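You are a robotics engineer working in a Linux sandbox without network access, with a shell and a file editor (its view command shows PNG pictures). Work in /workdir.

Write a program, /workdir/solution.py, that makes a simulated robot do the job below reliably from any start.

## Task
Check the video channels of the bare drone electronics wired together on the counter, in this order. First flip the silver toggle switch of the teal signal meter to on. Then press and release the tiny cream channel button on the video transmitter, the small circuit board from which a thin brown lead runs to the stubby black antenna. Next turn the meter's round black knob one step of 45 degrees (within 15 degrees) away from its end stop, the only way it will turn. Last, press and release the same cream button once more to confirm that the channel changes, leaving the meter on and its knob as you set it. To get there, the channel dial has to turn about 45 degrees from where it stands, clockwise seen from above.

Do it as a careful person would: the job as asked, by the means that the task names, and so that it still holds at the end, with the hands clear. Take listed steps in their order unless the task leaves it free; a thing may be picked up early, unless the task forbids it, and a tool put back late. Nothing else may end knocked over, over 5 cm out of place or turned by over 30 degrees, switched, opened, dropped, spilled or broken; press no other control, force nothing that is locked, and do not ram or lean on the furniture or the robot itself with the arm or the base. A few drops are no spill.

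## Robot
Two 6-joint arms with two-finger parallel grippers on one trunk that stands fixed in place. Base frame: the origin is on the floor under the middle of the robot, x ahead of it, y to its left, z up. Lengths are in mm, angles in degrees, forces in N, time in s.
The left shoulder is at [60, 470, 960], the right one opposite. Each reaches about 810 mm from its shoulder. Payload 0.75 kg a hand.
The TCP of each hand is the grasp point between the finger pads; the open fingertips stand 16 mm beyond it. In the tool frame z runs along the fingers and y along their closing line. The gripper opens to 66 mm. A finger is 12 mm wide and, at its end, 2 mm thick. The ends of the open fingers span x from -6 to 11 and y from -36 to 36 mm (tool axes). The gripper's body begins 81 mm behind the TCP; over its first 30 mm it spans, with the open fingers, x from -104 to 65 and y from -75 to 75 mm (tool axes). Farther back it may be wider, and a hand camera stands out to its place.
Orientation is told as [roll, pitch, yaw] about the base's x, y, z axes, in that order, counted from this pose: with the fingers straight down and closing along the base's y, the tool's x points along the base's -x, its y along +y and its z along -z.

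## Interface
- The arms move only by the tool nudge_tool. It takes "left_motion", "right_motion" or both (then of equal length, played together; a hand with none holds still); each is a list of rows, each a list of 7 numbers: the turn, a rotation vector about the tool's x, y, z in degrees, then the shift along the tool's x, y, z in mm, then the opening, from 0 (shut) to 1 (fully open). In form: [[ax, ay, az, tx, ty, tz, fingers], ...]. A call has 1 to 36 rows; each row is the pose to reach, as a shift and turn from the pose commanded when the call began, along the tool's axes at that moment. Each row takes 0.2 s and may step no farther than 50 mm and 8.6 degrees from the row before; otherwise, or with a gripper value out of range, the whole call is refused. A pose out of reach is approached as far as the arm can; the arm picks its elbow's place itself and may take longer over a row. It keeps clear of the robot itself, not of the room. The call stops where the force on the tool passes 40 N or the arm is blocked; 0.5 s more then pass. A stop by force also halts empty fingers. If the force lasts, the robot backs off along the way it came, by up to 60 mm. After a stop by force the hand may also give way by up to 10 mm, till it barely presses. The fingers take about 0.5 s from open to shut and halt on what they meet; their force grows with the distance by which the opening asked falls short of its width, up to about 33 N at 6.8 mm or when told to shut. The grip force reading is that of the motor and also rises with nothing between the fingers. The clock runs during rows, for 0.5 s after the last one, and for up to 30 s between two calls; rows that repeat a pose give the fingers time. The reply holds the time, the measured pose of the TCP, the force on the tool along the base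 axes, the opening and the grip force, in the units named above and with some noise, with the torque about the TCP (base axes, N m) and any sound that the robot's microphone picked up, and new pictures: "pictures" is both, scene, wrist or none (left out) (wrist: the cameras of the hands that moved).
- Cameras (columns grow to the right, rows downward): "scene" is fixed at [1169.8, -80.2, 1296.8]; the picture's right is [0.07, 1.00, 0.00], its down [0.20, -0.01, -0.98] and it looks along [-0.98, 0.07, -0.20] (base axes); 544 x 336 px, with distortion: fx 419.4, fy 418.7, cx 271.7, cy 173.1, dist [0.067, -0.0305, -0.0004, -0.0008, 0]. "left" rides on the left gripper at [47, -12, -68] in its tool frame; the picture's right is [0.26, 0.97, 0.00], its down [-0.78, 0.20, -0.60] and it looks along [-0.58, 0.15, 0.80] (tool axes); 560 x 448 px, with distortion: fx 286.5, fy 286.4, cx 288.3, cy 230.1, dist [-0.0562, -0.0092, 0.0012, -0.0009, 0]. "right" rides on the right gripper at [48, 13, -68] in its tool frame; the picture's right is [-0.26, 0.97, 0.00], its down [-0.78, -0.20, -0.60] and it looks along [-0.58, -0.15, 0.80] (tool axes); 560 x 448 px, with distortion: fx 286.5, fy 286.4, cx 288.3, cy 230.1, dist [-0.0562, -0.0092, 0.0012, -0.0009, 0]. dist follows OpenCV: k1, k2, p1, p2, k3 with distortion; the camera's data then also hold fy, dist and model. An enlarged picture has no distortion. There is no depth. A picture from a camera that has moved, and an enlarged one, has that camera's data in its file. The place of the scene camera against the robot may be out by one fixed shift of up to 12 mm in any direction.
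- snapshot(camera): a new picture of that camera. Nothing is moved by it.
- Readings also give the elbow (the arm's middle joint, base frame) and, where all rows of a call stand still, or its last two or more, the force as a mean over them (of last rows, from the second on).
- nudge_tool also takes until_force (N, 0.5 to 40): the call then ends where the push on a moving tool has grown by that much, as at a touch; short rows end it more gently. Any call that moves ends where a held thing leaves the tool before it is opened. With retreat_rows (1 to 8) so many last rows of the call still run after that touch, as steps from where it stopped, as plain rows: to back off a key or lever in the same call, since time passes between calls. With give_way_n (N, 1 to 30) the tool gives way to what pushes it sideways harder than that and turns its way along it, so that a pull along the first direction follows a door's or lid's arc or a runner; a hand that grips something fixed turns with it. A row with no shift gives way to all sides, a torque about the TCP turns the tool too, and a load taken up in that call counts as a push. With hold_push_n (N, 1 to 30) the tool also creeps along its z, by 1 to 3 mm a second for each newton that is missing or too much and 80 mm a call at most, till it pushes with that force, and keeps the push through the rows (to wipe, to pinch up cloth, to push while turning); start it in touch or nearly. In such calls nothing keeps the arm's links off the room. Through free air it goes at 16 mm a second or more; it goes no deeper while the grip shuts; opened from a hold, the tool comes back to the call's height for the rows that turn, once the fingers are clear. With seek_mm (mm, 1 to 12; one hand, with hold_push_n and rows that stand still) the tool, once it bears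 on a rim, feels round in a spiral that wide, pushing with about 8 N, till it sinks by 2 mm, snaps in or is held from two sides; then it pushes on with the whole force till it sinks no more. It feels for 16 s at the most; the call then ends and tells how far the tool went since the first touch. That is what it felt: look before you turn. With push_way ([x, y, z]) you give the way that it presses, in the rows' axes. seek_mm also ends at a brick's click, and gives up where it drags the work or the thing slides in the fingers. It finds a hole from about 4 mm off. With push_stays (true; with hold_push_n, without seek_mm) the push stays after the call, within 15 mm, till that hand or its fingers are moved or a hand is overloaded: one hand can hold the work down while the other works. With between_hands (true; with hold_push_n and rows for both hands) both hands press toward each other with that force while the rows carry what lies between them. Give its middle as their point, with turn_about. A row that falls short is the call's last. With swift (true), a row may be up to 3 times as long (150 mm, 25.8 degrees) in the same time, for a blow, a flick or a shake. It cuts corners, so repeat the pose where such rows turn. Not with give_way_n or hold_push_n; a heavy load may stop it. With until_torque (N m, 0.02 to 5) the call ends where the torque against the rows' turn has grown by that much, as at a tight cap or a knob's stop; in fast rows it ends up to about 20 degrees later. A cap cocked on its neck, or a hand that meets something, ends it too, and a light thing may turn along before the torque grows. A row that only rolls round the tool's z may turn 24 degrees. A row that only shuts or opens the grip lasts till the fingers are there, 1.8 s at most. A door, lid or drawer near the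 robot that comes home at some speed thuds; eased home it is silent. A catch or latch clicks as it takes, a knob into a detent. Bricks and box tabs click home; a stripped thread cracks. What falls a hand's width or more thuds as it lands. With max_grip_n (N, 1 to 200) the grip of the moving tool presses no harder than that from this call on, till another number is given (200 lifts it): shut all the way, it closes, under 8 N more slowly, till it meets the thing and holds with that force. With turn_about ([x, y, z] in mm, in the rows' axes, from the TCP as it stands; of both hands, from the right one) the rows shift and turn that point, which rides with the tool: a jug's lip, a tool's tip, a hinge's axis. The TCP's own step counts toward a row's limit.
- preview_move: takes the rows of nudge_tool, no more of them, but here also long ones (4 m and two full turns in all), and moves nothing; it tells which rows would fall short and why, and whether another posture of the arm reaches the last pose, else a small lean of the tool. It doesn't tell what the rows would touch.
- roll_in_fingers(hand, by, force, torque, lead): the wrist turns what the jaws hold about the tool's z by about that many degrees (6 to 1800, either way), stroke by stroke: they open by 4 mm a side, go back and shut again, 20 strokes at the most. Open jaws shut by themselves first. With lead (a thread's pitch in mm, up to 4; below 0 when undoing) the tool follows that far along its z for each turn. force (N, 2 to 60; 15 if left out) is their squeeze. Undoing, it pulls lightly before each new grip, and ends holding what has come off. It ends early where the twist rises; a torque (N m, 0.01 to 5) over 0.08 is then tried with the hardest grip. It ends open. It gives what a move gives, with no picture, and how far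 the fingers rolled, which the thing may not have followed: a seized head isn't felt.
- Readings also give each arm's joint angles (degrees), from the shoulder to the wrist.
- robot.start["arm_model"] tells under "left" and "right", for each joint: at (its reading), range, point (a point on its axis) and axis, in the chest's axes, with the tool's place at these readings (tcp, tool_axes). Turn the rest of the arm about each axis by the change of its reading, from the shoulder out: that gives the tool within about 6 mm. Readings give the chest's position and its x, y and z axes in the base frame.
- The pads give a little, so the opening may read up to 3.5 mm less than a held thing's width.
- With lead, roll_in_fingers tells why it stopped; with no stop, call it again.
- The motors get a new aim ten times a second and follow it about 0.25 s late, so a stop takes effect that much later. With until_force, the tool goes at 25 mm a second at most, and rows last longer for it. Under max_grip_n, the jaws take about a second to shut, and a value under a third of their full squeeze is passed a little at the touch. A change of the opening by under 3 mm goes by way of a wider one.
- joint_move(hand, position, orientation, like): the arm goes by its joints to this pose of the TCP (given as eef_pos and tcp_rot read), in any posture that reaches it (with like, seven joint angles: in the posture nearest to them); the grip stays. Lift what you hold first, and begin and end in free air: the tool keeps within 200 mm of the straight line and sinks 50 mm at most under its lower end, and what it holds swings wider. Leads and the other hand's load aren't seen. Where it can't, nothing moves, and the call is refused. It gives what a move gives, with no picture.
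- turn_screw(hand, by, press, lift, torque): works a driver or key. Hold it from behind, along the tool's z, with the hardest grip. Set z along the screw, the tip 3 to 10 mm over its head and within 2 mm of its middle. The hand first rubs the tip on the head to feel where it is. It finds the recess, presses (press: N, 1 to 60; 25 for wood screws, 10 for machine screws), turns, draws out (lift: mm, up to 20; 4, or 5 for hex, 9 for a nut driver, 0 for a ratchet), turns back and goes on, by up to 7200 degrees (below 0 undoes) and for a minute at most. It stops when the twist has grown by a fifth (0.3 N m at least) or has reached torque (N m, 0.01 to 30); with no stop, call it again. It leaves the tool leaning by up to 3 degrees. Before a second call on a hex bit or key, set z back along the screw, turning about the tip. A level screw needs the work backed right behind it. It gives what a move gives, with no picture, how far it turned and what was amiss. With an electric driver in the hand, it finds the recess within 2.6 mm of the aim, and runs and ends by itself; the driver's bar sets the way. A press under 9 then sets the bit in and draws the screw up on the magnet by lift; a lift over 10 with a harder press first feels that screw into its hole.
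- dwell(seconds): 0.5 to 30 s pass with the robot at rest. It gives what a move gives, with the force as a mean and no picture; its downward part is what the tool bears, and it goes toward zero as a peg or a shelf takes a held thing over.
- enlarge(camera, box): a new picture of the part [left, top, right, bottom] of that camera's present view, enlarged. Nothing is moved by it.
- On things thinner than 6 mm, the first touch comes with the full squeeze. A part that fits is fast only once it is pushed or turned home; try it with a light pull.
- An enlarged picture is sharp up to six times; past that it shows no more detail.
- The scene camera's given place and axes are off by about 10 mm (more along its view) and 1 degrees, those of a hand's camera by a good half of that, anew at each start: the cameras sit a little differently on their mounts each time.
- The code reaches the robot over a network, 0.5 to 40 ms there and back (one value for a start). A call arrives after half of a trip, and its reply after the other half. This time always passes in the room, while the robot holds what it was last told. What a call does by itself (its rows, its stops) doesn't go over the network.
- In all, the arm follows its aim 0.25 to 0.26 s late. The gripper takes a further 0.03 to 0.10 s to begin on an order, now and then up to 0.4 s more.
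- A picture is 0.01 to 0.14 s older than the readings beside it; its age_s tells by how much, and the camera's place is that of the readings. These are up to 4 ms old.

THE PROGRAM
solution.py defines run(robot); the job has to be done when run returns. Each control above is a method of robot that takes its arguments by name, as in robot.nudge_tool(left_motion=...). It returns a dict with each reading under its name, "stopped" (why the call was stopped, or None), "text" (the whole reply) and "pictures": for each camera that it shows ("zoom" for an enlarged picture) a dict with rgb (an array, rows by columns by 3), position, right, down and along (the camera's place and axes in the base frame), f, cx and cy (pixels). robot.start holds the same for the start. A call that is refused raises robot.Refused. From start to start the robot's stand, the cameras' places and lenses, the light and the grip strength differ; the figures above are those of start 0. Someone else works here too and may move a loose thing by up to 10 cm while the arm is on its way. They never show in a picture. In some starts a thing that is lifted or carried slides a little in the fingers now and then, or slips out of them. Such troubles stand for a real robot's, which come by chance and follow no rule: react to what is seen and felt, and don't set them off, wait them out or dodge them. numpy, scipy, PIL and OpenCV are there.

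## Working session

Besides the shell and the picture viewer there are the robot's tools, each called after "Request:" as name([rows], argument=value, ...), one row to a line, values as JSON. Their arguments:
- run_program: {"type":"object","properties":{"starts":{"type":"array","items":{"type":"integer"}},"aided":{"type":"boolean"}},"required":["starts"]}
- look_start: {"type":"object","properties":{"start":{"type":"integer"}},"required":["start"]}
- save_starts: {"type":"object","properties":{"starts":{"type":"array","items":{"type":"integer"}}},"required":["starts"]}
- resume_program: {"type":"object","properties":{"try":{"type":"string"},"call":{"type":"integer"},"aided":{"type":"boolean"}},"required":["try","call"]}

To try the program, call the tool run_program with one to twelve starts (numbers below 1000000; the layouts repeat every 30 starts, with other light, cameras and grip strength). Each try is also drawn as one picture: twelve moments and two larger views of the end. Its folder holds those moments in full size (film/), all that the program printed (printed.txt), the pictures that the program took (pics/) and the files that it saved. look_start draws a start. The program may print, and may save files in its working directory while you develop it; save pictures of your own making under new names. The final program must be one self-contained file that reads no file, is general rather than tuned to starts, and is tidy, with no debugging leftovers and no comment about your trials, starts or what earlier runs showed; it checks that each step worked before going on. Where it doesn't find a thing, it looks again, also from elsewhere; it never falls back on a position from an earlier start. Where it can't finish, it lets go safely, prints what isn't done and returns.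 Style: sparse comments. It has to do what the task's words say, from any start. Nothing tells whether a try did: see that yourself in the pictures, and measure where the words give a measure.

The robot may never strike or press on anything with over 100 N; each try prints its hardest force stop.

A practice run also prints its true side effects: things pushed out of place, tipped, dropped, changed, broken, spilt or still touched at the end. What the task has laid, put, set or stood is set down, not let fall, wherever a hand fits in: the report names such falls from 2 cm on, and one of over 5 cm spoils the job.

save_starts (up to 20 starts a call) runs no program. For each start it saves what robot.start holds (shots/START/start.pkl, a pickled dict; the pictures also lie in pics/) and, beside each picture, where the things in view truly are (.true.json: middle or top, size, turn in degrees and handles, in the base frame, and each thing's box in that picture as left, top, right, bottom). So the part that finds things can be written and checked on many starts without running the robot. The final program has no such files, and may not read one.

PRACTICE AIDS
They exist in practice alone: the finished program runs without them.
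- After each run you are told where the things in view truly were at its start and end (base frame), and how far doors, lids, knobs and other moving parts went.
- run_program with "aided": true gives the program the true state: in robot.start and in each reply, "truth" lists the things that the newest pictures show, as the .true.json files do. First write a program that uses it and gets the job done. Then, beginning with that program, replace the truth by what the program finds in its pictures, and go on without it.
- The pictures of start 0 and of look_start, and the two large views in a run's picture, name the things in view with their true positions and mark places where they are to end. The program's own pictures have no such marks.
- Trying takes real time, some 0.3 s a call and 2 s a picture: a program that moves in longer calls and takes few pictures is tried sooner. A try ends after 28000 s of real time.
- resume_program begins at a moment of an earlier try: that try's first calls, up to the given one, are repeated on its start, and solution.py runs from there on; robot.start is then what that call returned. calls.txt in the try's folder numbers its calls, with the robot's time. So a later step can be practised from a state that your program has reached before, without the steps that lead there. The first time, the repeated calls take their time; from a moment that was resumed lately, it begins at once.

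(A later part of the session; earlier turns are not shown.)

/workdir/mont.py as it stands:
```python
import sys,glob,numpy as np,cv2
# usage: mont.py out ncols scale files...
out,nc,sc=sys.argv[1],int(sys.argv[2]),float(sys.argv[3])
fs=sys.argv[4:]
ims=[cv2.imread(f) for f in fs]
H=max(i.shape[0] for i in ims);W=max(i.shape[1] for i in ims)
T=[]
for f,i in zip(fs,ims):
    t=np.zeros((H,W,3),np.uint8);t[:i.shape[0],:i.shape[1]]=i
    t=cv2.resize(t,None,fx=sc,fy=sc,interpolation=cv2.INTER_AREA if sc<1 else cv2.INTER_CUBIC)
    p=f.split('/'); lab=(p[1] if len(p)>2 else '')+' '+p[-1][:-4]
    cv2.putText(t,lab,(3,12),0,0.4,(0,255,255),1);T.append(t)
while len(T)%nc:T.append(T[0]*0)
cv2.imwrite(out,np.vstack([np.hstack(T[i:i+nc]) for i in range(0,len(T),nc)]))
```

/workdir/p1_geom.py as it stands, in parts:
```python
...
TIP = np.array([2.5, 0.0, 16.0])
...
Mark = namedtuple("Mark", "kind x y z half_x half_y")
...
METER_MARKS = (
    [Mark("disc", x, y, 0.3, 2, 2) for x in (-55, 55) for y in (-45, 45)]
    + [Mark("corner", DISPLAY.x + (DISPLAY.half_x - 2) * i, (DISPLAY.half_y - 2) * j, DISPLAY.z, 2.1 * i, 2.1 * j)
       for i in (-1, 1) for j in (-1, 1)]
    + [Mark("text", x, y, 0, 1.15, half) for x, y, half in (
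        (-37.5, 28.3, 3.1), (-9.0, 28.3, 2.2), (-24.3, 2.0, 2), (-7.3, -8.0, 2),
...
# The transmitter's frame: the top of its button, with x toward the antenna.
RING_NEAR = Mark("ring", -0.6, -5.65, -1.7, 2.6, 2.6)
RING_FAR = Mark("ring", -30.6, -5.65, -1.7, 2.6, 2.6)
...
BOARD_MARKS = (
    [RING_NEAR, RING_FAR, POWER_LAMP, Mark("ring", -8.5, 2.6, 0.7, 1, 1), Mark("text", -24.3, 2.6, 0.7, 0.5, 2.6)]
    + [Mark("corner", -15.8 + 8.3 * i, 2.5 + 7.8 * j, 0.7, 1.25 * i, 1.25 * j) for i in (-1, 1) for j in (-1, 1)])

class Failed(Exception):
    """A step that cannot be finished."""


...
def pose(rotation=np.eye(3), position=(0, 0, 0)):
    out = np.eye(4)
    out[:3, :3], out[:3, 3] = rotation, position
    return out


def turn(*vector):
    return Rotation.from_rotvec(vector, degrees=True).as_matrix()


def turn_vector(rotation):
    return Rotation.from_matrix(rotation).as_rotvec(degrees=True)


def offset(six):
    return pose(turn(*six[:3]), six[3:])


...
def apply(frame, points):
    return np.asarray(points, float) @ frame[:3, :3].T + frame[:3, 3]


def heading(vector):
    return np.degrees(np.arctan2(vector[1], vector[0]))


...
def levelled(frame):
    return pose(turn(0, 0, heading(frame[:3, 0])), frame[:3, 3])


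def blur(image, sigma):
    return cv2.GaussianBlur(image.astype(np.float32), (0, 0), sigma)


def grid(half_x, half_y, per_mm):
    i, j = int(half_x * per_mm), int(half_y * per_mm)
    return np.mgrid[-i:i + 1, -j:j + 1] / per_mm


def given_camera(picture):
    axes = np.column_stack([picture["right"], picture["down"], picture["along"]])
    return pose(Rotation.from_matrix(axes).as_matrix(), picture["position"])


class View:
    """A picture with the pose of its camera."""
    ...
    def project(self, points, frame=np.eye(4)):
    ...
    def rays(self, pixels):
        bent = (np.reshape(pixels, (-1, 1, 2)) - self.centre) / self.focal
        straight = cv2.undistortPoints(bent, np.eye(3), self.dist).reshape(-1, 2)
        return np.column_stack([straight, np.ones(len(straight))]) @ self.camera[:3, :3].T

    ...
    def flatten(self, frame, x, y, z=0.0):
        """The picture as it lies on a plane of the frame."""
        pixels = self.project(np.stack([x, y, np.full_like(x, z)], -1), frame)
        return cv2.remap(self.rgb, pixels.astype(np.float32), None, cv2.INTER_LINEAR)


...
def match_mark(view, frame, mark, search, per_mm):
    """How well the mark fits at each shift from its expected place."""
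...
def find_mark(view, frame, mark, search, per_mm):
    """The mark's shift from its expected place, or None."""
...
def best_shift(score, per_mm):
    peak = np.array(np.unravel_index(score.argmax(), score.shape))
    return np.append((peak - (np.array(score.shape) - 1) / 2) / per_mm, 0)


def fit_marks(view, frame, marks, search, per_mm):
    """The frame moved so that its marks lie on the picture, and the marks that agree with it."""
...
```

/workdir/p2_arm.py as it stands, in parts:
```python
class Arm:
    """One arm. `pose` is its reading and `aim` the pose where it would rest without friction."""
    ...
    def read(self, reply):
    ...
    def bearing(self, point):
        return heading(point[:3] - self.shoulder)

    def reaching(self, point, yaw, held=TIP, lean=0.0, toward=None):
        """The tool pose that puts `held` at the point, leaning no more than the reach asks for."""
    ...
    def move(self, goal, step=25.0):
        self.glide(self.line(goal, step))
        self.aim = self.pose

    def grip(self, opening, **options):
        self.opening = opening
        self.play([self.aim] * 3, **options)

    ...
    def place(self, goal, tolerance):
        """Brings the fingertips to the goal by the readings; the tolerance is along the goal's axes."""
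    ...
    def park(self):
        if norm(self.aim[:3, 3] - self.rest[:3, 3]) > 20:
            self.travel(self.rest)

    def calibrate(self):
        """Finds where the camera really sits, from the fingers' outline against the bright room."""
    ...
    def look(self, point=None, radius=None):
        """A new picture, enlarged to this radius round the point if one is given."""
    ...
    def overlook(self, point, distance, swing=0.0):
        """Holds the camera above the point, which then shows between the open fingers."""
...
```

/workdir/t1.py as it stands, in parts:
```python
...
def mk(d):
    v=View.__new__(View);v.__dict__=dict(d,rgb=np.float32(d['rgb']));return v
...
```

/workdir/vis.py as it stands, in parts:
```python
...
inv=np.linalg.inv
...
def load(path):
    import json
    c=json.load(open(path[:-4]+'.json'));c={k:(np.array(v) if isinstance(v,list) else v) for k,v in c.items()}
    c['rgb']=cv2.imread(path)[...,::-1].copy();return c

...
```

```bash
cd /workdir && cat t1.py | head -40; python3 mont.py pics/a.png 3 1.0 runs/006_start0/pics/023_zoom.png runs/006_start0/pics/026_zoom.png runs/006_start0/pics/030_zoom.png runs/006_start0/pics/033_zoom.png runs/010_start1/pics/078_zoom.png runs/010_start1/pics/081_zoom.png; cat shots/0/pics/*scene.true.json | head -120
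```

```text
from p1_geom import *
import pickle,time,glob
from vis import load
np.set_printoptions(precision=2,suppress=True,linewidth=170)
def mk(d):
    v=View.__new__(View);v.__dict__=dict(d,rgb=np.float32(d['rgb']));return v
if __name__=='__main__':
  for ism,d,F0,F in pickle.load(open('runs/010_start1/obs.pkl','rb')):
    t=time.time();F,ag=fit_marks(mk(d),F0,METER_MARKS if ism else BOARD_MARKS,15,4 if ism else 10);print(ism,len(ag),len(fit_marks.last[0]),F[:3,3],turn_vector(inv(levelled(F))[:3,:3]@F[:3,:3]),heading(F[:3,0]).round(1),norm(fit_marks.last[2],axis=1).round(1),round(time.time()-t,1))
  for f in sorted(glob.glob('runs/010_start1/pics/07[4-9]*.png'))+['runs/006_start0/pics/032_left.png','runs/006_start0/pics/029_left.png','runs/005_start0/pics/002_left.png']:
    c=load(f);t=time.time();print(f);spot_boards(View(c,given_camera(c)),np.array([480,200,946.]),180,3);print(round(time.time()-t,1))
  for f in ['runs/006_start0/pics/015_right.png']+sorted(glob.glob('runs/008_start*/pics/01[5-9]_right.png'))[::1]:
    c=load(f);t=time.time();print(f,end=' ');spot_meter(View(c,given_camera(c)),np.array([480,-50,960.]))
{"time_s": 0.0, "things": [{"name": "meter power switch", "centre": [443.0, -42.0, 987.0], "handles": [[442.0, -42.0, 991.0]], "moves": "turns", "axis": [0.0, 1.0, 0.0], "pivot": [447.0, -42.0, 976.0], "now": -18.0, "shut_open": [-18.0, 18.0], "box": [275, 263, 278, 275]}, {"name": "channel dial", "centre": [446.0, -88.0, 985.0], "handles": [[446.0, -88.0, 987.0]], "moves": "turns", "axis": [0.0, 0.0, -1.0], "pivot": [446.0, -88.0, 974.0], "now": -0.0, "shut_open": [0.0, 180.0], "box": [244, 266, 258, 278]}, {"name": "battery pack", "centre": [461.0, 455.0, 949.0], "size": [58.0, 12.0, 18.0], "yaw": -87.0, "tilt": 0, "foot_top_z": [940.0, 957.0], "box":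 [534, 284, 559, 296]}, {"name": "black battery lead", "centre": [462.0, 406.0, 949.0], "corners": [[465.0, 386.0, 943.0], [459.0, 426.0, 955.0], [459.0, 426.0, 955.0], [465.0, 386.0, 943.0]], "top_z": 955.0, "box": [516, 287, 536, 296]}, {"name": "balance lead", "centre": [464.0, 407.0, 946.0], "corners": [[462.0, 388.0, 942.0], [462.0, 426.0, 954.0], [462.0, 426.0, 954.0], [462.0, 388.0, 942.0]], "top_z": 954.0}, {"name": "red battery lead", "centre": [468.0, 406.0, 949.0], "corners": [[470.0, 386.0, 943.0], [465.0, 426.0, 955.0], [465.0, 426.0, 955.0], [470.0, 386.0, 943.0]], "top_z": 955.0, "box": [518, 287, 539, 298]}, {"name": "balance plug", "centre": [459.0, 385.0, 942.0], "size": [8.0, 10.0, 4.0], "yaw": -134.0, "tilt": 0, "foot_top_z": [940.0, 944.0]}, {"name": "third drone motor bell", "centre": [400.0, 308.0, 950.0], "moves": "turns", "axis": [-0.62, -0.31, 0.72], "pivot": [405.0, 310.0, 945.0], "now": -0.0, "shut_open": [0.0, 360.0], "box": [451, 272, 459, 279]}, {"name": "battery plug", "centre": [468.0, 377.0, 943.0], "size": [5.0, 10.0, 11.0], "yaw": 78.0, "tilt": 90, "foot_top_z": [940.0, 945.0], "box": [510, 293, 518, 299]}, {"name": "drone power socket", "centre": [469.0, 371.0, 943.0], "size": [5.0, 10.0, 10.0], "yaw": 78.0, "tilt": 90, "foot_top_z": [940.0, 945.0], "box": [502, 294, 513, 299]}, {"name": "motor leads", "centre": [432.0, 304.0, 946.0], "corners": [[453.0, 296.0, 944.0], [414.0, 310.0, 952.0], [414.0, 310.0, 952.0], [453.0, 296.0, 944.0]], "top_z": 953.0, "box": [458, 278, 464, 292]}, {"name": "red power lead", "centre": [477.0, 337.0, 942.0], "corners": [[480.0, 312.0, 944.0], [472.0, 362.0, 943.0], [472.0, 362.0, 943.0], [480.0, 312.0, 944.0]], "top_z": 944.0, "box": [479, 296, 505, 301]}, {"name": "fourth drone motor", "centre": [413.0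, 267.0, 947.0], "size": [19.0, 13.0, 8.0], "yaw": 9.0, "tilt": 90, "foot_top_z": [940.0, 955.0], "box": [429, 276, 441, 283]}, {"name": "motor leads", "centre": [436.0, 281.0, 945.0], "corners": [[454.0, 284.0, 944.0], [454.0, 284.0, 944.0], [421.0, 271.0, 948.0], [421.0, 271.0, 948.0]], "top_z": 948.0, "box": [440, 282, 458, 292]}, {"name": "fourth drone motor bell", "centre": [411.0, 258.0, 947.0], "moves": "turns", "axis": [0.16, -0.99, 0.0], "pivot": [410.0, 266.0, 947.0], "now": 0.2, "shut_open": [0.0, 360.0], "box": [428, 276, 435, 284]}, {"name": "flight stack case lid", "centre": [546.0, 375.0, 974.0], "handles": [[544.0, 373.0, 941.0]], "moves": "turns", "axis": [-0.63, 0.78, 0.0], "pivot": [554.0, 382.0, 1006.0], "now": -0.0, "shut_open": [0.0, 170.0], "box": [522, 273, 560, 336]}]}
```

View /workdir/pics/a.png

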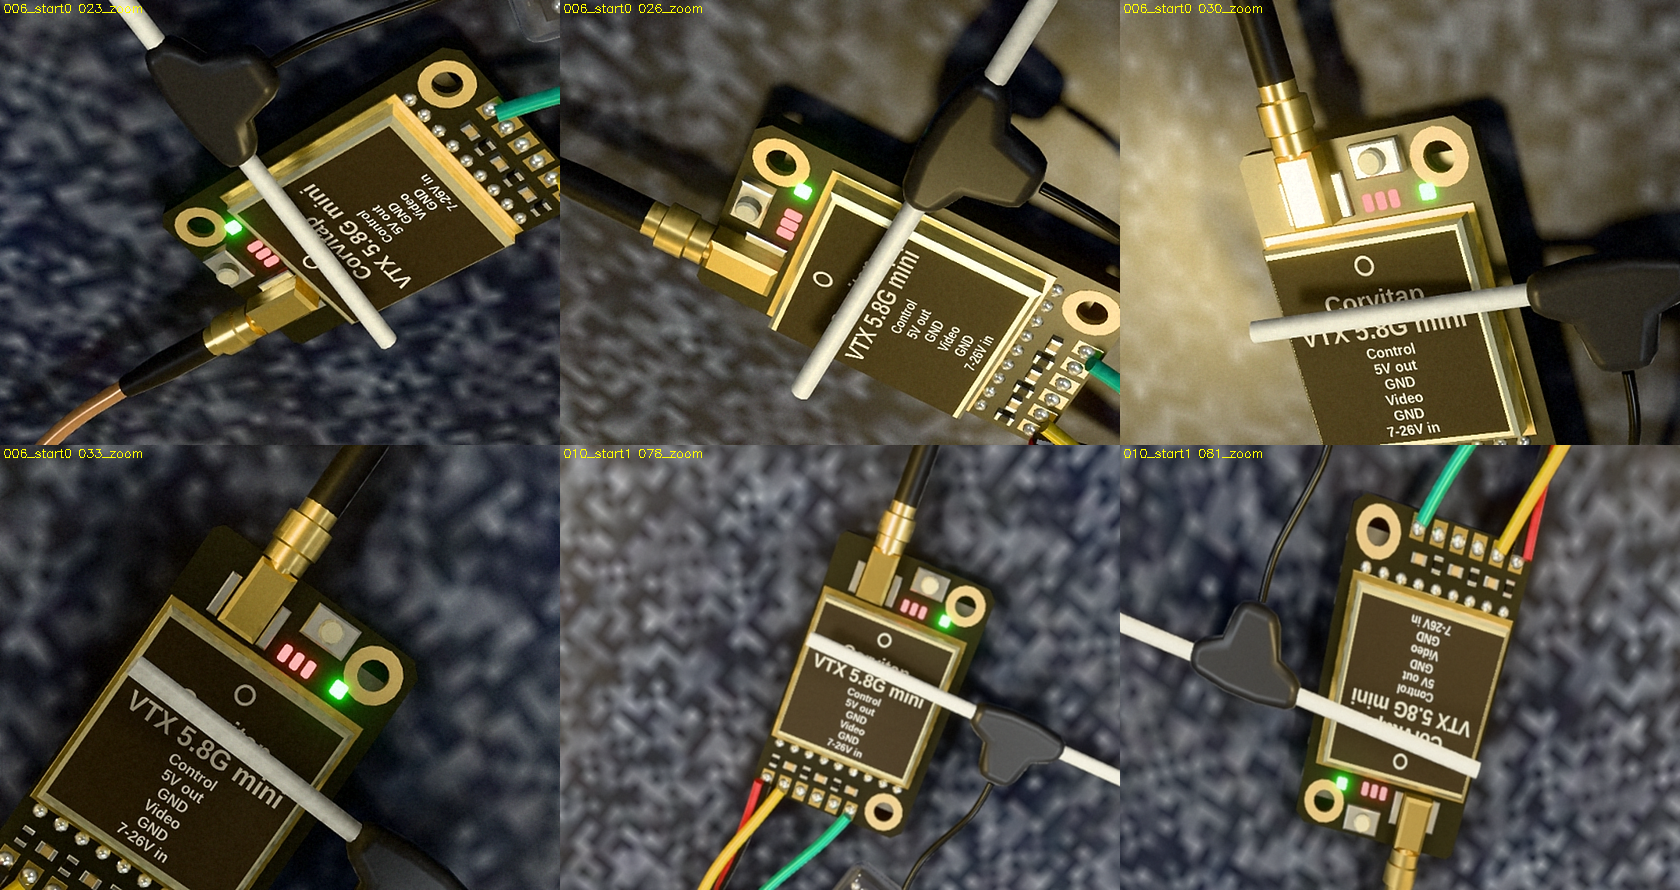

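View /workdir/start0/pics/000_scene.png

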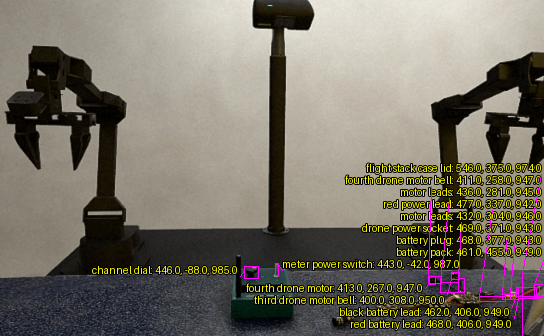

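```bash
cd /workdir && cat > exp.py <<'EOF'
def run(robot):
    import pickle
    np.set_printoptions(precision=2,suppress=True,linewidth=170)
    d=np.array([t for t in robot.start['truth'] if t['name']=='channel dial'][0]['pivot'])
    M=pose(position=d+[24,18,0]);B=pose(turn(0,0,-72),d+[62,216,-28])
    R,L=Arm(robot,'right'),Arm(robot,'left');OBS=[]
    def shot(arm,F,rad=None,c=(0,0,0)):
        v=arm.look(apply(F,c),rad) if rad else arm.look()
        OBS.append((F is M,dict(v.__dict__,rgb=np.uint8(v.rgb)),F,arm.pose));pickle.dump(OBS,open('obs.pkl','wb'))
    L.calibrate()
    L.overlook(B[:3,3],200);shot(L,B,32,(-15,2,0))
    b=L.bearing(B[:3,3])
    for yaw,off in ((150,0),(100,20),(50,0),(0,20),(-50,0),(-100,20),(-150,0)):
        L.move(L.reaching(apply(B,(-15,2,70)),b+yaw,TIP+(-off,0,0)));L.grip(66);shot(L,B,28,(-15,2,0))
    L.opening=1
    for h in (70,50,30):
        L.place(L.reaching(apply(B,(2.5,0,h)),-72),np.array([.6,.4,1]));shot(L,B,26,(-15,2,0))
    L.look()
    L.park()
    R.calibrate()
    R.overlook(M[:3,3],230);shot(R,M,90)
    b=R.bearing(M[:3,3])
    for yaw in (-150,-100,-50,0,50,100,150):
        R.move(R.reaching(apply(M,(-10,0,110)),b+yaw,TIP+(-10,0,0)));R.grip(66);shot(R,M,80)
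    R.park()
EOF
cat p1_geom.py p2_arm.py exp.py > solution.py; python3 -c "import solution"
```

```text
(no output)
```

Request:
run_program(starts=[0], aided=true)

```text
start 0: the program ran to its end; ended at 181 s after 82 calls; force stops 0; side effects: none; picture: runs/012_start0/film.png
truly, at the start (base frame, mm): meter power switch middle [443.0, -42.0, 987.0], turned to -18.0 degrees (shut -18.0, open 18.0); channel dial middle [446.0, -88.0, 985.0], turned to -0.0 degrees (shut 0.0, open 180.0); battery pack middle [461.0, 455.0, 949.0], turned -87.0 degrees; black battery lead middle [462.0, 406.0, 949.0]; balance lead middle [464.0, 407.0, 946.0]; red battery lead middle [468.0, 406.0, 949.0]; balance plug middle [459.0, 385.0, 942.0], turned -134.0 degrees; third drone motor bell middle [400.0, 308.0, 950.0], turned to -0.0 degrees (shut 0.0, open 360.0); battery plug middle [468.0, 377.0, 943.0], turned 78.0 degrees; drone power socket middle [469.0, 371.0, 943.0], turned 78.0 degrees; motor leads middle [432.0, 304.0, 946.0]; red power lead middle [477.0, 337.0, 942.0]; fourth drone motor middle [413.0, 267.0, 947.0], turned 9.0 degrees; motor leads middle [436.0, 281.0, 945.0]; fourth drone motor bell middle [411.0, 258.0, 947.0], turned to 0.2 degrees (shut 0.0, open 360.0); flight stack case lid middle [546.0, 375.0, 974.0], turned to -0.0 degrees (shut 0.0, open 170.0)
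truly, at the end (base frame, mm): meter power switch middle [443.0, -42.0, 987.0], turned to -18.0 degrees (shut -18.0, open 18.0); channel dial middle [446.0, -88.0, 985.0], turned to -0.0 degrees (shut 0.0, open 180.0); battery pack middle [461.0, 455.0, 949.0], turned -87.0 degrees; black battery lead middle [462.0, 406.0, 949.0]; red battery lead middle [468.0, 406.0, 949.0]; third drone motor bell middle [400.0, 308.0, 950.0], turned to -0.0 degrees (shut 0.0, open 360.0); battery plug middle [468.0, 377.0, 943.0], turned 78.0 degrees; drone power socket middle [469.0, 371.0, 943.0], turned 78.0 degrees; motor leads middle [432.0, 304.0, 946.0]; red power lead middle [477.0, 337.0, 942.0]; fourth drone motor middle [413.0, 267.0, 947.0], turned 9.0 degrees; motor leads middle [436.0, 281.0, 945.0]; fourth drone motor bell middle [411.0, 258.0, 947.0], turned to 0.2 degrees (shut 0.0, open 360.0); flight stack case lid middle [546.0, 375.0, 974.0], turned to -0.0 degrees (shut 0.0, open 170.0); speed controller board middle [474.0, 307.0, 946.0], turned -86.0 degrees; flight stack case middle [554.0, 382.0, 973.0], turned -51.0 degrees
truly, parts that move: meter power switch turns from -18 (shut) to 18 (open) degrees: -18 at the start, -18 to -18 on the way, -18 at the end; channel dial turns from 0 (shut) to 180 (open) degrees: -0 at the start, -0 to -0 on the way, -0 at the end; third drone motor bell turns from 0 (shut) to 360 (open) degrees: -0 at the start, -0 to -0 on the way, -0 at the end; fourth drone motor bell turns from 0 (shut) to 360 (open) degrees: 0.2 at the start, 0.2 to 0.2 on the way, 0.2 at the end; flight stack case lid turns from 0 (shut) to 170 (open) degrees: -0 at the start, -0 to -0 on the way, -0 at the end; first drone motor bell turns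 from 0 (shut) to 360 (open) degrees: -0 at the start, -0 to -0 on the way, -0 at the end; second drone motor bell turns from 0 (shut) to 360 (open) degrees: 0 at the start, 0 to 0 on the way, 0 at the end; channel button slides from 0 (shut) to 0 (open) mm: -0 at the start, -0 to -0 on the way, -0 at the end
mount [ 47.78 -12.74 -69.45] [-0.16  0.55 -0.54] 0.19674994713259059 156
   place [18.93  2.82  0.02] [  20.81  -12.04 -112.8 ]
   place [-2.23 -0.21 -4.2 ] [-0.33 -0.27 -0.16]
   place [ 0.61 -0.1   0.91] [ 0.14 -0.12  0.04]
   place [ 0.78 -0.14 -1.08] [-0.04  0.13 -0.02]
   place [-0.06  0.11 -0.47] [-0.05 -0.18  0.04]
   place [ -3.47   2.45 -20.04] [-1.26 -1.77  0.04]
   place [ 0.61 -1.23  3.  ] [-0.01  0.27  0.05]
   place [-0.52  0.93 -1.36] [-0.06 -0.26 -0.17]
   place [-0.82  0.17 -0.78] [-0.09 -0.17  0.02]
   place [-0.09 -0.01 -0.62] [-0.05  0.05  0.08]
   place [ -2.64   1.74 -20.38] [-1.87 -2.33  0.08]
   place [-0.35  1.12 -1.76] [-0.1  -0.32 -0.13]
   place [-0.14 -0.6   0.6 ] [0.   0.03 0.13]
   place [-0.22 -0.1  -2.18] [-0.16 -0.13 -0.06]
   place [ 1.14 -0.34  3.19] [0.19 0.09 0.13]
   place [-0.49  0.24 -0.6 ] [-0.16 -0.13 -0.06]
mount [ 34.44  10.48 -62.46] [-0.15 -0.45 -0.11] 0.10829471648980435 149
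```

```bash
cd /workdir && cat > t3.py <<'EOF'
from t1 import *
O=[(mk(d),F) for ism,d,F,P in pickle.load(open('runs/012_start0/obs.pkl','rb')) if not ism]
out=[];res=[]
for v,F in O:
    F,ag=fit_marks(v,F,BOARD_MARKS,15,10);print(len(ag),F[:3,3],turn_vector(inv(levelled(F))[:3,:3]@F[:3,:3]),np.array([match_mark(v,F,m,.8,10).max() for m in BOARD_MARKS]))
    X,Y=np.mgrid[5:-38:-1/10,16:-11:-1/10];im=np.uint8(v.flatten(F,X,Y,-1.7))
    for m in BOARD_MARKS[:3]:
        cv2.circle(im,(int((16-m.y)*10),int((5-m.x)*10)),2,(0,0,255) if m in ag else (255,0,0),-1)
    out.append(im);res.append((v.__dict__,F))
while len(out)%6: out.append(out[0]*0)
cv2.imwrite('pics/a.png',np.vstack([np.hstack(out[i:i+6]) for i in range(0,len(out),6)])[...,::-1])
pickle.dump(res,open('vobs2.pkl','wb'))
EOF
python3 t3.py
```

```text
5 [515.18 126.26 947.49] [-6.16 -1.58 -0.08] [0.89 0.96 0.57 0.89 0.39 0.96 0.97 0.96 0.96]
5 [513.72 126.05 944.68] [-6.   -0.06 -0.  ] [0.89 0.96 0.57 0.9  0.41 0.96 0.97 0.96 0.96]
5 [513.44 124.15 951.63] [-2.66 -4.5  -0.1 ] [0.87 0.94 0.53 0.84 0.4  0.94 0.82 0.97 0.84]
4 [514.65 125.33 946.14] [ 1.34  5.17 -0.06] [0.88 0.93 0.6  0.87 0.33 0.98 0.81 0.98 0.77]
3 [516.83 123.14 942.49] [ 3.84  0.54 -0.02] [0.87 0.95 0.59 0.1  0.45 0.99 0.77 0.98 0.03]
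0 [514.73 123.12 945.05] [ 3.53  1.89 -0.06] [ 0.87  0.96  0.55  0.19  0.44  0.95  0.94  0.92 -0.08]
3 [512.83 121.69 938.54] [ 1.38 -0.44  0.01] [0.83 0.92 0.56 0.29 0.46 0.9  0.96 0.86 0.17]
4 [512.05 123.86 940.44] [-1.77 -2.27 -0.03] [0.86 0.87 0.55 0.88 0.47 0.91 0.99 0.91 0.93]
0 [515.71 122.95 942.92] [ 5.65  4.33 -0.21] [0.85 0.95 0.53 0.18 0.48 0.97 0.85 0.98 0.08]
0 [514.42 122.09 942.54] [ 5.46  3.77 -0.18] [0.85 0.95 0.51 0.26 0.49 0.97 0.84 0.98 0.02]
0 [512.64 121.59 943.71] [ 3.57  0.94 -0.03] [ 0.86  0.95  0.56  0.12  0.41  0.97  0.83  0.96 -0.04]
```

View /workdir/pics/a.png

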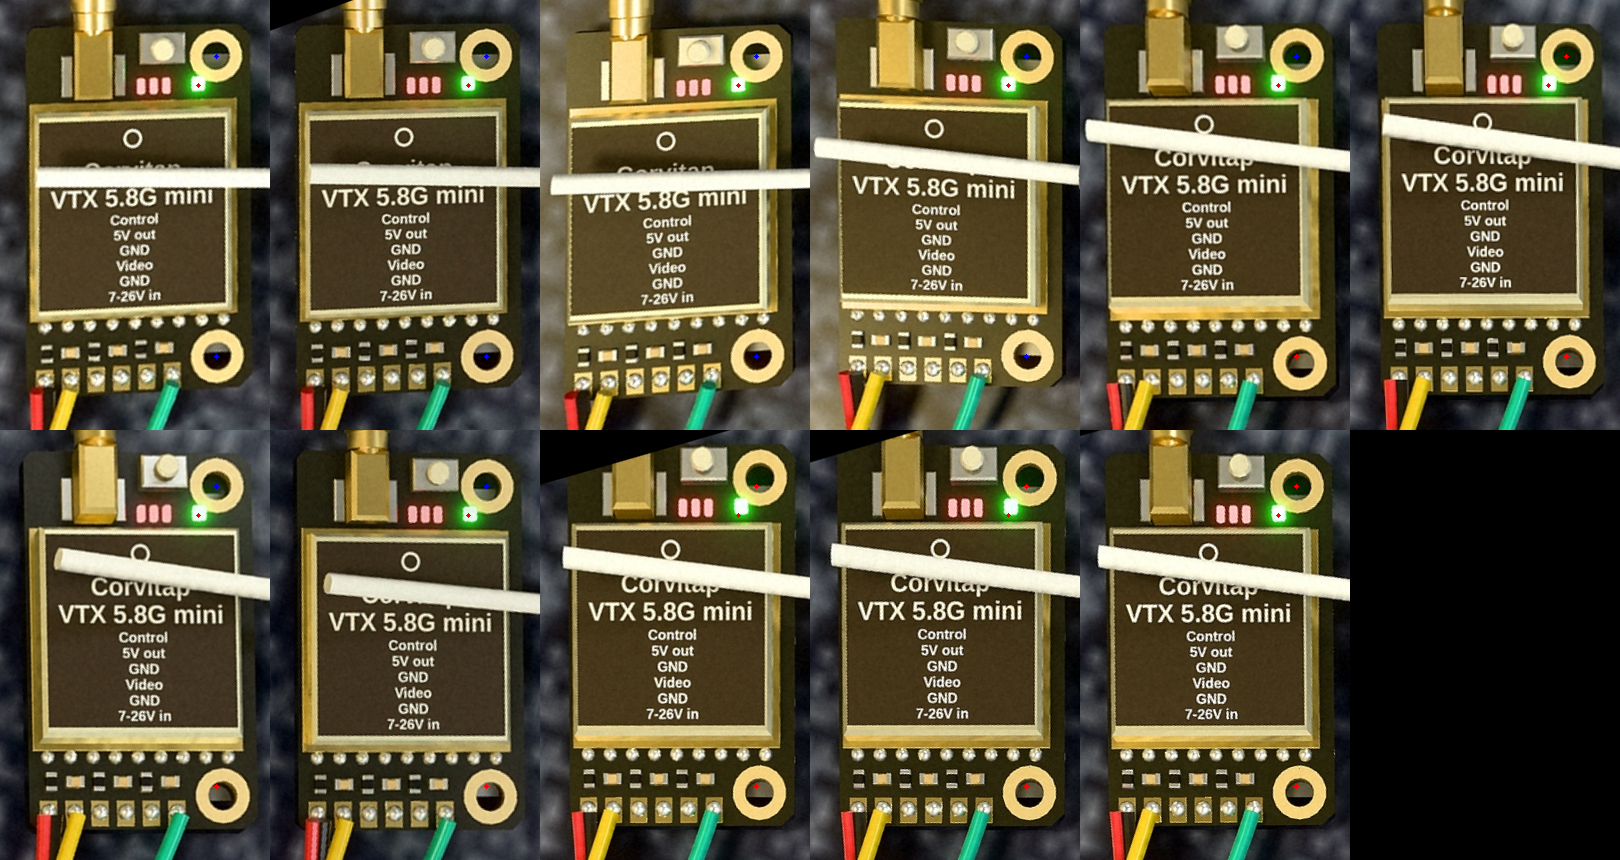

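```bash
cd /workdir && cat > ba3.py <<'EOF'
from t1 import *
O=[(mk(d),F) for d,F in pickle.load(open('vobs2.pkl','rb'))]
V=[o[0] for o in O];T=[o[1] for o in O];W=[levelled(t) for t in T]
px=lambda u,v:(5-v/10,16-u/10)
# name: pixel in view 0 (rectified at -1.7), half size, height group
FE=dict(A=(216,56,3,'p'),B=(216,356,3,'p'),G=(198,84,1.1,'l'),R1=(141,86,1.1,'l'),R2=(154,86,2.1,'l'),K=(162,47,1.2,'k'),O=(132,138,1.3,'t'),VTX=(72,198,1.8,'t'),mini=(192,195,1.8,'t'),Control=(134,219,2,'t'),GND=(134,250,2,'t'),V7=(134,294,1.5,'t'),
        pad3=(97,379,1.3,'q'),pad4=(122,378,1.3,'q'),pad5=(147,377,1.3,'q'),c1=(70,353,1.2,'c'),c2=(118,351,1.2,'c'),c3=(165,349,1.2,'c'))
names=list(FE);groups=sorted({f[3] for f in FE.values()});Z=dict(p=-1.7,l=-1.4,k=0,t=1.,q=-1.5,c=-1.2)
ref={k:V[0].project((*px(*FE[k][:2]),-1.7),T[0]) for k in names}
def onplane(v,F,u,z):
    c=inv(F)@v.camera;r=v.rays(u)[0]@F[:3,:3];return c[:3,3]+r*(z-c[2,3])/r[2]
T=list(W)
for i in range(len(T)):
    a,b=[onplane(V[i],T[i],V[i].project(np.array(m[1:4])+find_mark(V[i],O[i][1],m,2,10),O[i][1]),-1.7) for m in (RING_NEAR,RING_FAR)]
    s=30/norm(a-b);c=(inv(T[i])@V[i].camera)[:3,3];a,b=c+(a-c)*s,c+(b-c)*s
    Rz=turn(0,0,heading(a-b));T[i]=T[i]@pose(Rz,a-Rz@RING_NEAR[1:4])
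W=list(T);n=len(V)
P={k:onplane(V[0],T[0],ref[k],Z[FE[k][3]]) for k in names}
x=np.r_[np.zeros(6*n),np.array([P[k][:2] for k in names]).ravel(),[Z[g] for g in groups]]
def un(x):
    Z=dict(zip(groups,x[-len(groups):]));xy=x[6*n:-len(groups)].reshape(-1,2)
    return {k:np.r_[p,Z[FE[k][3]]] for k,p in zip(names,xy)},[W[i]@offset(x[6*i:6*i+6]) for i in range(n)]
for it,se in enumerate((1.2,.8,.5,.4)):
    P,T=un(x);obs=[]
    for k in names:
        h=FE[k][2];p=onplane(V[0],T[0],ref[k],P[k][2]);X,Y=grid(h,h,20);t=blur(V[0].flatten(T[0],X+p[0],Y+p[1],p[2]),2)
        for i in range(n):
            X,Y=grid(h+se,h+se,20);im=blur(V[i].flatten(T[i],X+P[k][0],Y+P[k][1],P[k][2]),2)
            s=cv2.matchTemplate(im,t,cv2.TM_CCOEFF_NORMED)
            if s.max()>.75: obs.append((i,k,V[i].project(P[k]+best_shift(s,20),T[i])))
    def res(x):
        P,T=un(x)
        o=np.concatenate([V[i].project(P[k],T[i])-u for i,k,u in obs])
        return np.r_[o,10*np.r_[P['K'],P['A'][0]-P['B'][0]-30,P['A'][1]-P['B'][1]],x[:6*n].reshape(n,6)[:,:3].ravel()*.1]
    r=least_squares(res,x,loss='soft_l1',f_scale=.7);x=r.x
    print(len(obs),np.median(abs(r.fun[:2*len(obs)])))
P,T=un(x)
for t in T: print(t[:3,3],turn_vector(t[:3,:3]@turn(0,0,72)))
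for k in names: print(k,P[k],sum(o[1]==k for o in obs),np.array([norm(V[i].project(P[k],T[i])-u) for i,kk,u in obs if kk==k]).round(1))
pickle.dump([(v.__dict__,t) for v,t in zip(V,T)],open('vobs3.pkl','wb'))
out=[]
for z in (P['A'][2],0,P['O'][2]):
    X,Y=np.mgrid[5:-36:-1/20,16:-11:-1/20];im=np.uint8(np.median([v.flatten(t,X,Y,z) for v,t in zip(V,T)],0)).copy()
    for a in range(-35,5,5):
        for b in range(-10,16,5): cv2.circle(im,(int((16-b)*20),int((5-a)*20)),1,(255,0,255),-1)
    out.append(im)
cv2.imwrite('pics/a.png',np.hstack(out)[...,::-1])
EOF
time python3 ba3.py
```

```text
177 0.09617274520803676
177 0.03443335076326548
176 0.024462964594192727
176 0.024862085824878477
[514.97 125.63 947.07] [ 0.96 -2.99  0.35]
[513.58 125.25 945.68] [ 1.52 -3.28  0.17]
[514.46 124.67 947.09] [ 1.23 -3.51  0.18]
[514.85 124.59 945.78] [ 2.36 -3.85  0.41]
[515.13 123.72 946.35] [ 1.36 -3.33  0.17]
[514.4  123.06 946.56] [ 1.46 -3.68  0.17]
[513.66 124.14 945.02] [ 1.62 -3.12  0.2 ]
[512.8  124.11 945.83] [ 1.15 -3.28  0.1 ]
[514.59 122.94 946.83] [ 1.43 -3.79  0.2 ]
[513.32 122.16 946.24] [ 1.38 -3.78  0.06]
[512.04 121.74 945.8 ] [ 1.19 -3.77 -0.04]
A [-1.29 -5.48 -1.96] 11 [0.1 0.2 0.1 0.3 0.1 0.2 0.3 0.  0.1 0.1 0. ]
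B [-31.29  -5.48  -1.96] 11 [0.1 0.1 0.2 0.2 0.  0.  0.  0.1 0.  0.  0. ]
G [-4.05 -3.67 -1.79] 11 [0.1 0.3 0.1 0.1 0.1 0.  0.1 0.1 0.1 0.1 0.1]
R1 [-4.1   2.01 -1.79] 11 [0.1 0.1 0.1 0.2 0.  0.1 0.  0.  0.  0.  0.1]
R2 [-4.12  0.72 -1.79] 11 [0.1 0.1 0.3 0.2 0.  0.1 0.  0.  0.  0.  0.3]
K [-0. -0.  0.] 10 [0.2 0.5 0.6 0.  0.1 0.5 0.  0.  0.  0.1]
O [-8.92  2.92  0.45] 5 [0.1 0.  0.4 0.5 0. ]
VTX [-14.62   8.75   0.45] 3 [0.  0.4 0.5]
mini [-14.67  -2.99   0.45] 4 [0.2 0.1 0.8 2.9]
Control [-16.88   2.72   0.45] 11 [0.1 0.  0.3 0.5 0.  0.  0.  0.  0.  0.  0. ]
GND [-19.91   2.72   0.45] 11 [0.1 0.  0.3 0.1 0.  0.  0.  0.1 0.  0.  0. ]
V7 [-24.21   2.71   0.45] 11 [0.  0.1 0.2 0.1 0.  0.  0.  0.1 0.  0.  0. ]
pad3 [-32.95   6.3   -1.8 ] 11 [0.  0.  0.  0.2 0.  0.  0.1 0.  0.  0.  0. ]
pad4 [-32.99   3.81  -1.8 ] 11 [0.  0.1 0.  0.1 0.  0.  0.1 0.  0.  0.  0. ]
pad5 [-33.03   1.38  -1.8 ] 11 [0.  0.1 0.  0.  0.  0.  0.1 0.  0.  0.  0. ]
c1 [-30.15   8.91  -1.32] 11 [0.  0.4 0.  0.4 0.  0.  0.4 0.  0.  0.  0. ]
c2 [-30.17   4.23  -1.32] 11 [0.  0.  0.  0.1 0.  0.  0.1 0.  0.  0.  0. ]
c3 [-30.22  -0.4   -1.32] 11 [0.  0.3 0.1 0.  0.1 0.  0.1 0.  0.  0.  0. ]
real	0m26.302s
user	0m27.247s
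sys	0m1.075s
```

View /workdir/pics/a.png

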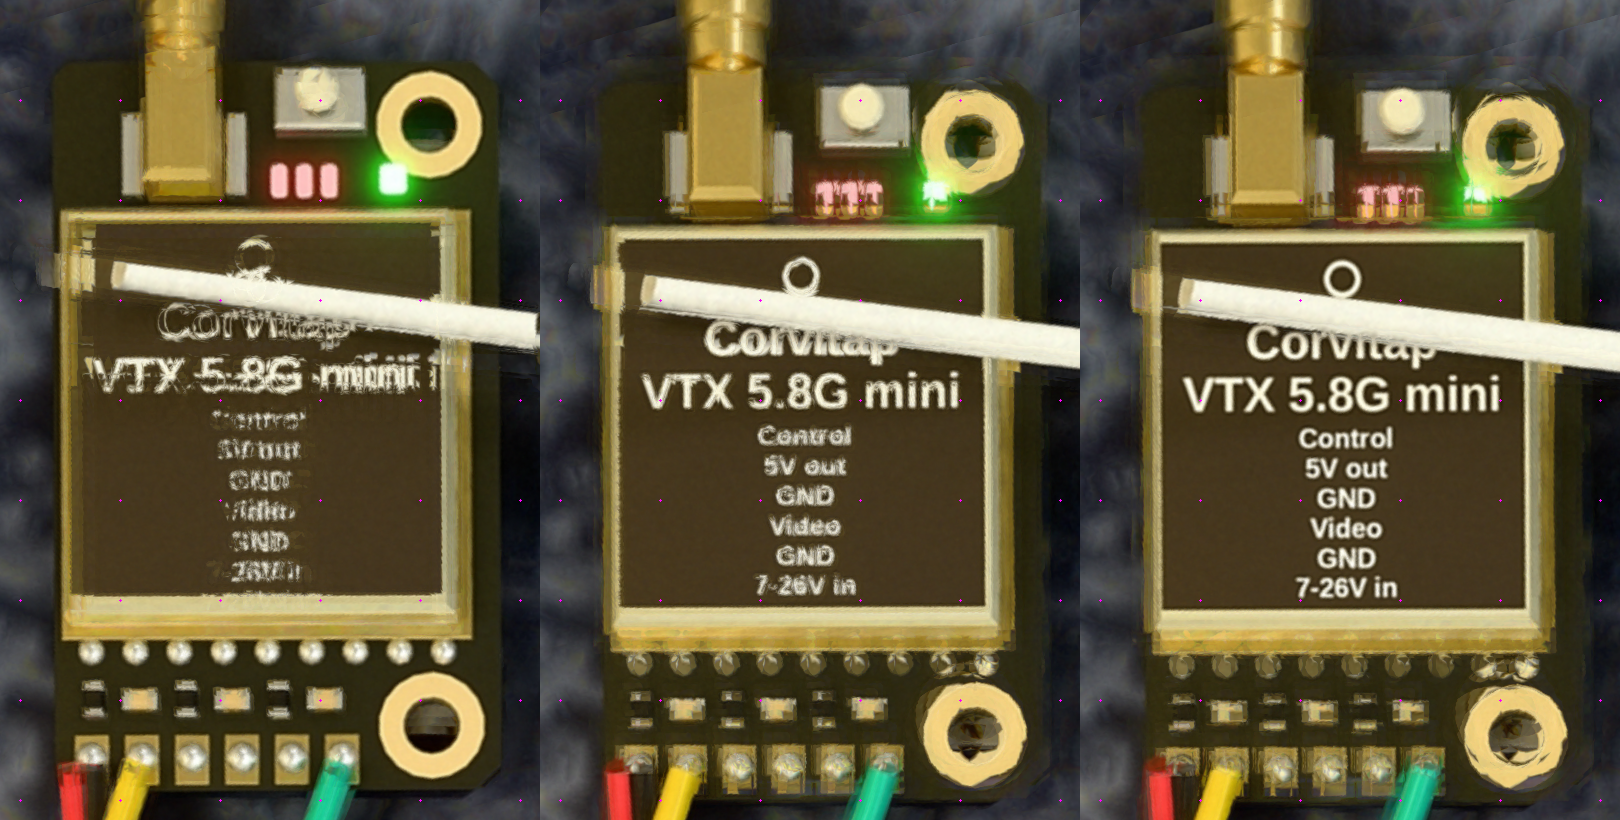

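```bash
cd /workdir && python3 - <<'EOF'
s=open('p1_geom.py').read()
a=s.index('RING_NEAR = ');b=s.index('class Failed')
s=s[:a]+'''RING_NEAR = Mark("ring", -0.9, -5.4, -2.2, 2.65, 2.65)
RING_FAR = Mark("ring", -30.95, -5.4, -2.2, 2.65, 2.65)
POWER_LAMP = Mark("lamp", -3.65, -3.6, -2.0, 0.7, 0.7)
BOARD_MARKS = (
    [RING_NEAR, RING_FAR, Mark("ring", -8.6, 3.0, 0.2, 1, 1), Mark("text", -14.45, 3.0, 0.2, 0.85, 7.9)]
    + [Mark("text", -32.65, y, -2.1, 1.25, 0.85) for y in (1.6, 4.1, 6.6)]
    + [Mark("corner", -16 + 7.9 * i, 3 + 7.85 * j, 0.2, 1.25 * i, 1.25 * j) for i in (-1, 1) for j in (-1, 1)])


'''+s[b:]
open('p1_geom.py','w').write(s)
EOF
cat > t3.py <<'EOF'
from t1 import *
O=[(mk(d),F) for ism,d,F,P in pickle.load(open('runs/012_start0/obs.pkl','rb')) if not ism]
O+=[(mk(d),F0) for ism,d,F0,F in pickle.load(open('runs/010_start1/obs.pkl','rb')) if not ism]+[(View(c,given_camera(c)),given_camera(c)@T) for c,T in pickle.load(open('vobs0.pkl','rb'))]
for v,F in O:
    F,ag=fit_marks(v,F,BOARD_MARKS,15,10);print(len(ag),F[:3,3],turn_vector(F[:3,:3]@turn(0,0,72)),np.array([match_mark(v,F,m,.5,10).max() for m in BOARD_MARKS]),norm(fit_marks.last[2],axis=1).round(1))
EOF
python3 t3.py
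cat > t4.py <<'EOF'
from t1 import *
O=[(mk(d),F) for ism,d,F,P in pickle.load(open('runs/012_start0/obs.pkl','rb')) if ism]
out=[];res=[]
for v,F in O:
    F,ag=fit_marks(v,F,METER_MARKS,20,4);print(len(ag),F[:3,3],turn_vector(F[:3,:3]),np.array([match_mark(v,F,m,1,4).max() for m in METER_MARKS]))
    X,Y=np.mgrid[66:-66:-1/3.4,58:-58:-1/3.4];im=np.uint8(v.flatten(F,X,Y,0))
    out.append(im);res.append((v.__dict__,F))
cv2.imwrite('pics/a.png',np.vstack([np.hstack(out[i:i+4]) for i in range(0,len(out),4)])[...,::-1])
pickle.dump(res,open('mobs2.pkl','wb'))
EOF
python3 t4.py
```

```text
10 [514.81 126.21 945.08] [ 2.8  -2.28  0.61] [0.89 0.97 0.89 0.07 0.94 0.95 0.91 0.96 0.97 0.96 0.96] [1.3 0.5 0.8 0.2 0.2 0.4 1.1 0.4 0.7 0.8]
10 [513.35 125.66 944.73] [ 2.55 -2.9   0.35] [0.89 0.97 0.9  0.17 0.92 0.93 0.91 0.96 0.97 0.96 0.96] [1.3 0.6 0.7 0.3 0.4 0.5 1.5 0.6 0.7 1. ]
10 [514.75 125.43 945.52] [ 2.3  -2.23  0.76] [ 0.88  0.96  0.85 -0.03  0.91  0.94  0.89  0.98  0.83  0.98  0.85] [1.  0.8 0.6 0.2 0.4 0.6 0.9 1.7 0.2 0.6]
10 [514.75 124.89 945.73] [ 1.39 -1.62  0.28] [0.9  0.94 0.87 0.54 0.9  0.92 0.85 0.99 0.83 0.98 0.77] [1.  1.  0.9 0.4 0.3 0.5 1.3 1.3 0.4 1.3]
8 [515.16 123.88 946.11] [ 1.1  -3.04  0.26] [0.9  0.96 0.1  0.7  0.96 0.95 0.94 0.99 0.77 0.98 0.01] [0.4 0.6 0.9 0.2 0.3 0.5 0.8 3.9 0.3]
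9 [514.28 123.29 946.68] [ 1.64 -4.02  0.47] [ 0.89  0.97  0.13  0.7   0.95  0.95  0.95  0.95  0.94  0.91 -0.09] [0.3 0.7 0.5 0.1 0.4 0.4 1.6 2.1 0.7]
7 [513.47 124.3  945.05] [ 1.72 -4.6   0.55] [0.85 0.98 0.12 0.7  0.95 0.95 0.92 0.9  0.96 0.84 0.13] [1.1 0.9 0.4 0.3 0.3 0.3 3.3 1.3 2.5]
9 [512.61 124.34 945.84] [ 2.24 -4.07  0.16] [0.88 0.97 0.84 0.64 0.95 0.95 0.93 0.91 0.99 0.91 0.9 ] [0.9 1.  0.2 0.8 0.2 0.2 0.5 3.  0.5 2.7 1.1]
8 [514.46 123.19 946.91] [ 1.43 -3.5   0.39] [0.9  0.97 0.1  0.7  0.95 0.95 0.95 0.97 0.85 0.97 0.04] [0.1 0.9 0.9 0.3 0.2 0.3 1.1 4.  0.8]
8 [513.2  122.4  946.31] [ 1.32 -3.48  0.26] [ 0.89  0.97  0.1   0.7   0.94  0.94  0.94  0.97  0.84  0.96 -0.02] [0.1 0.9 0.9 0.5 0.2 0.2 1.1 4.2 0.7]
8 [511.9  122.03 945.95] [ 1.35 -3.26  0.2 ] [ 0.88  0.97  0.1   0.69  0.94  0.94  0.93  0.96  0.83  0.94 -0.06] [0.2 0.9 0.9 0.4 0.1 0.2 0.9 4.4 0.5]
10 [504.68 177.11 942.53] [-0.11  2.59  3.44] [0.89 0.97 0.89 0.09 0.95 0.96 0.93 0.98 0.98 0.97 0.96] [1.5 0.8 0.8 0.1 0.3 0.3 1.  0.6 0.8 0.8]
8 [506.66 175.17 945.09] [-1.35  2.47  3.43] [0.9  0.96 0.51 0.7  0.96 0.96 0.95 0.98 0.88 0.98 0.45] [0.3 1.5 0.2 0.4 0.3 0.  0.9 4.2 0.8]
8 [512.16 120.04 946.79] [ 0.83 -3.97 -1.23] [ 0.83  0.97  0.24  0.69  0.92  0.94  0.94  0.99  0.73  0.83 -0.22] [1.7 0.5 0.5 0.2 0.3 0.4 0.5 3.7 1.2]
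9 [511.87 120.87 948.43] [ 1.89 -3.99 -0.8 ] [0.87 0.76 0.86 0.23 0.5  0.65 0.74 0.98 0.73 0.96 0.68] [0.3 0.1 0.7 0.3 0.2 0.5 2.5 0.2 1. ]
4 [510.45 122.26 947.89] [ 1.28 -3.87 -1.31] [ 0.76 -0.08  0.79  0.52  0.    0.    0.    0.97  0.04  0.96  0.94] [0.7 0.8 0.2 0.4]
5 [508.   122.66 945.61] [ 2.07 -4.03 -1.05] [ 0.81  0.    0.89  0.09  0.   -0.11  0.42 -0.07  0.97  0.97  0.99] [0.4 0.8 0.5 0.6 0.9]
12 [466.21 -70.69 970.2 ] [ 0.25  0.63 -0.16] [0.96 0.96 0.52 0.94 0.99 0.98 0.99 0.97 0.96 0.96 0.96 0.97 0.97 0.96 0.96 0.84]
13 [466.85 -71.4  970.91] [ 0.67  1.04 -0.25] [ 0.95  0.95 -0.19  0.93  0.99  0.98  0.99  0.98  0.89  0.96  0.97  0.98  0.97  0.97  0.96  0.84]
12 [468.3  -71.47 970.61] [ 0.52  0.84 -0.28] [-0.07  0.95 -0.03  0.92  0.99  0.98  0.99  0.98  0.96  0.96  0.96  0.97  0.97  0.97  0.96  0.84]
10 [469.49 -70.5  971.42] [-0.06  1.37 -0.5 ] [0.95 0.   0.63 0.93 0.99 0.93 1.   0.95 0.95 0.97 0.96 0.96 0.96 0.96 0.96 0.83]
10 [469.19 -68.48 970.91] [ 0.65  0.61 -0.5 ] [0.   0.77 0.83 0.93 0.98 0.23 0.99 0.09 0.95 0.96 0.96 0.95 0.96 0.   0.   0.79]
7 [467.66 -67.76 971.85] [-0.49  0.18 -0.38] [ 0.   -0.23  0.    0.93  0.    0.88  0.2   0.07  0.96  0.97  0.95  0.96 -0.17  0.    0.53  0.8 ]
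11 [466.07 -68.47 971.69] [0.29 0.83 0.11] [0.81 0.95 0.   0.94 0.99 0.98 0.43 0.94 0.96 0.96 0.96 0.96 0.96 0.96 0.24 0.82]
12 [465.82 -70.14 971.09] [ 0.17  1.23 -0.13] [0.95 0.96 0.4  0.94 0.3  0.99 0.99 0.98 0.61 0.97 0.96 0.97 0.97 0.96 0.96 0.83]
```

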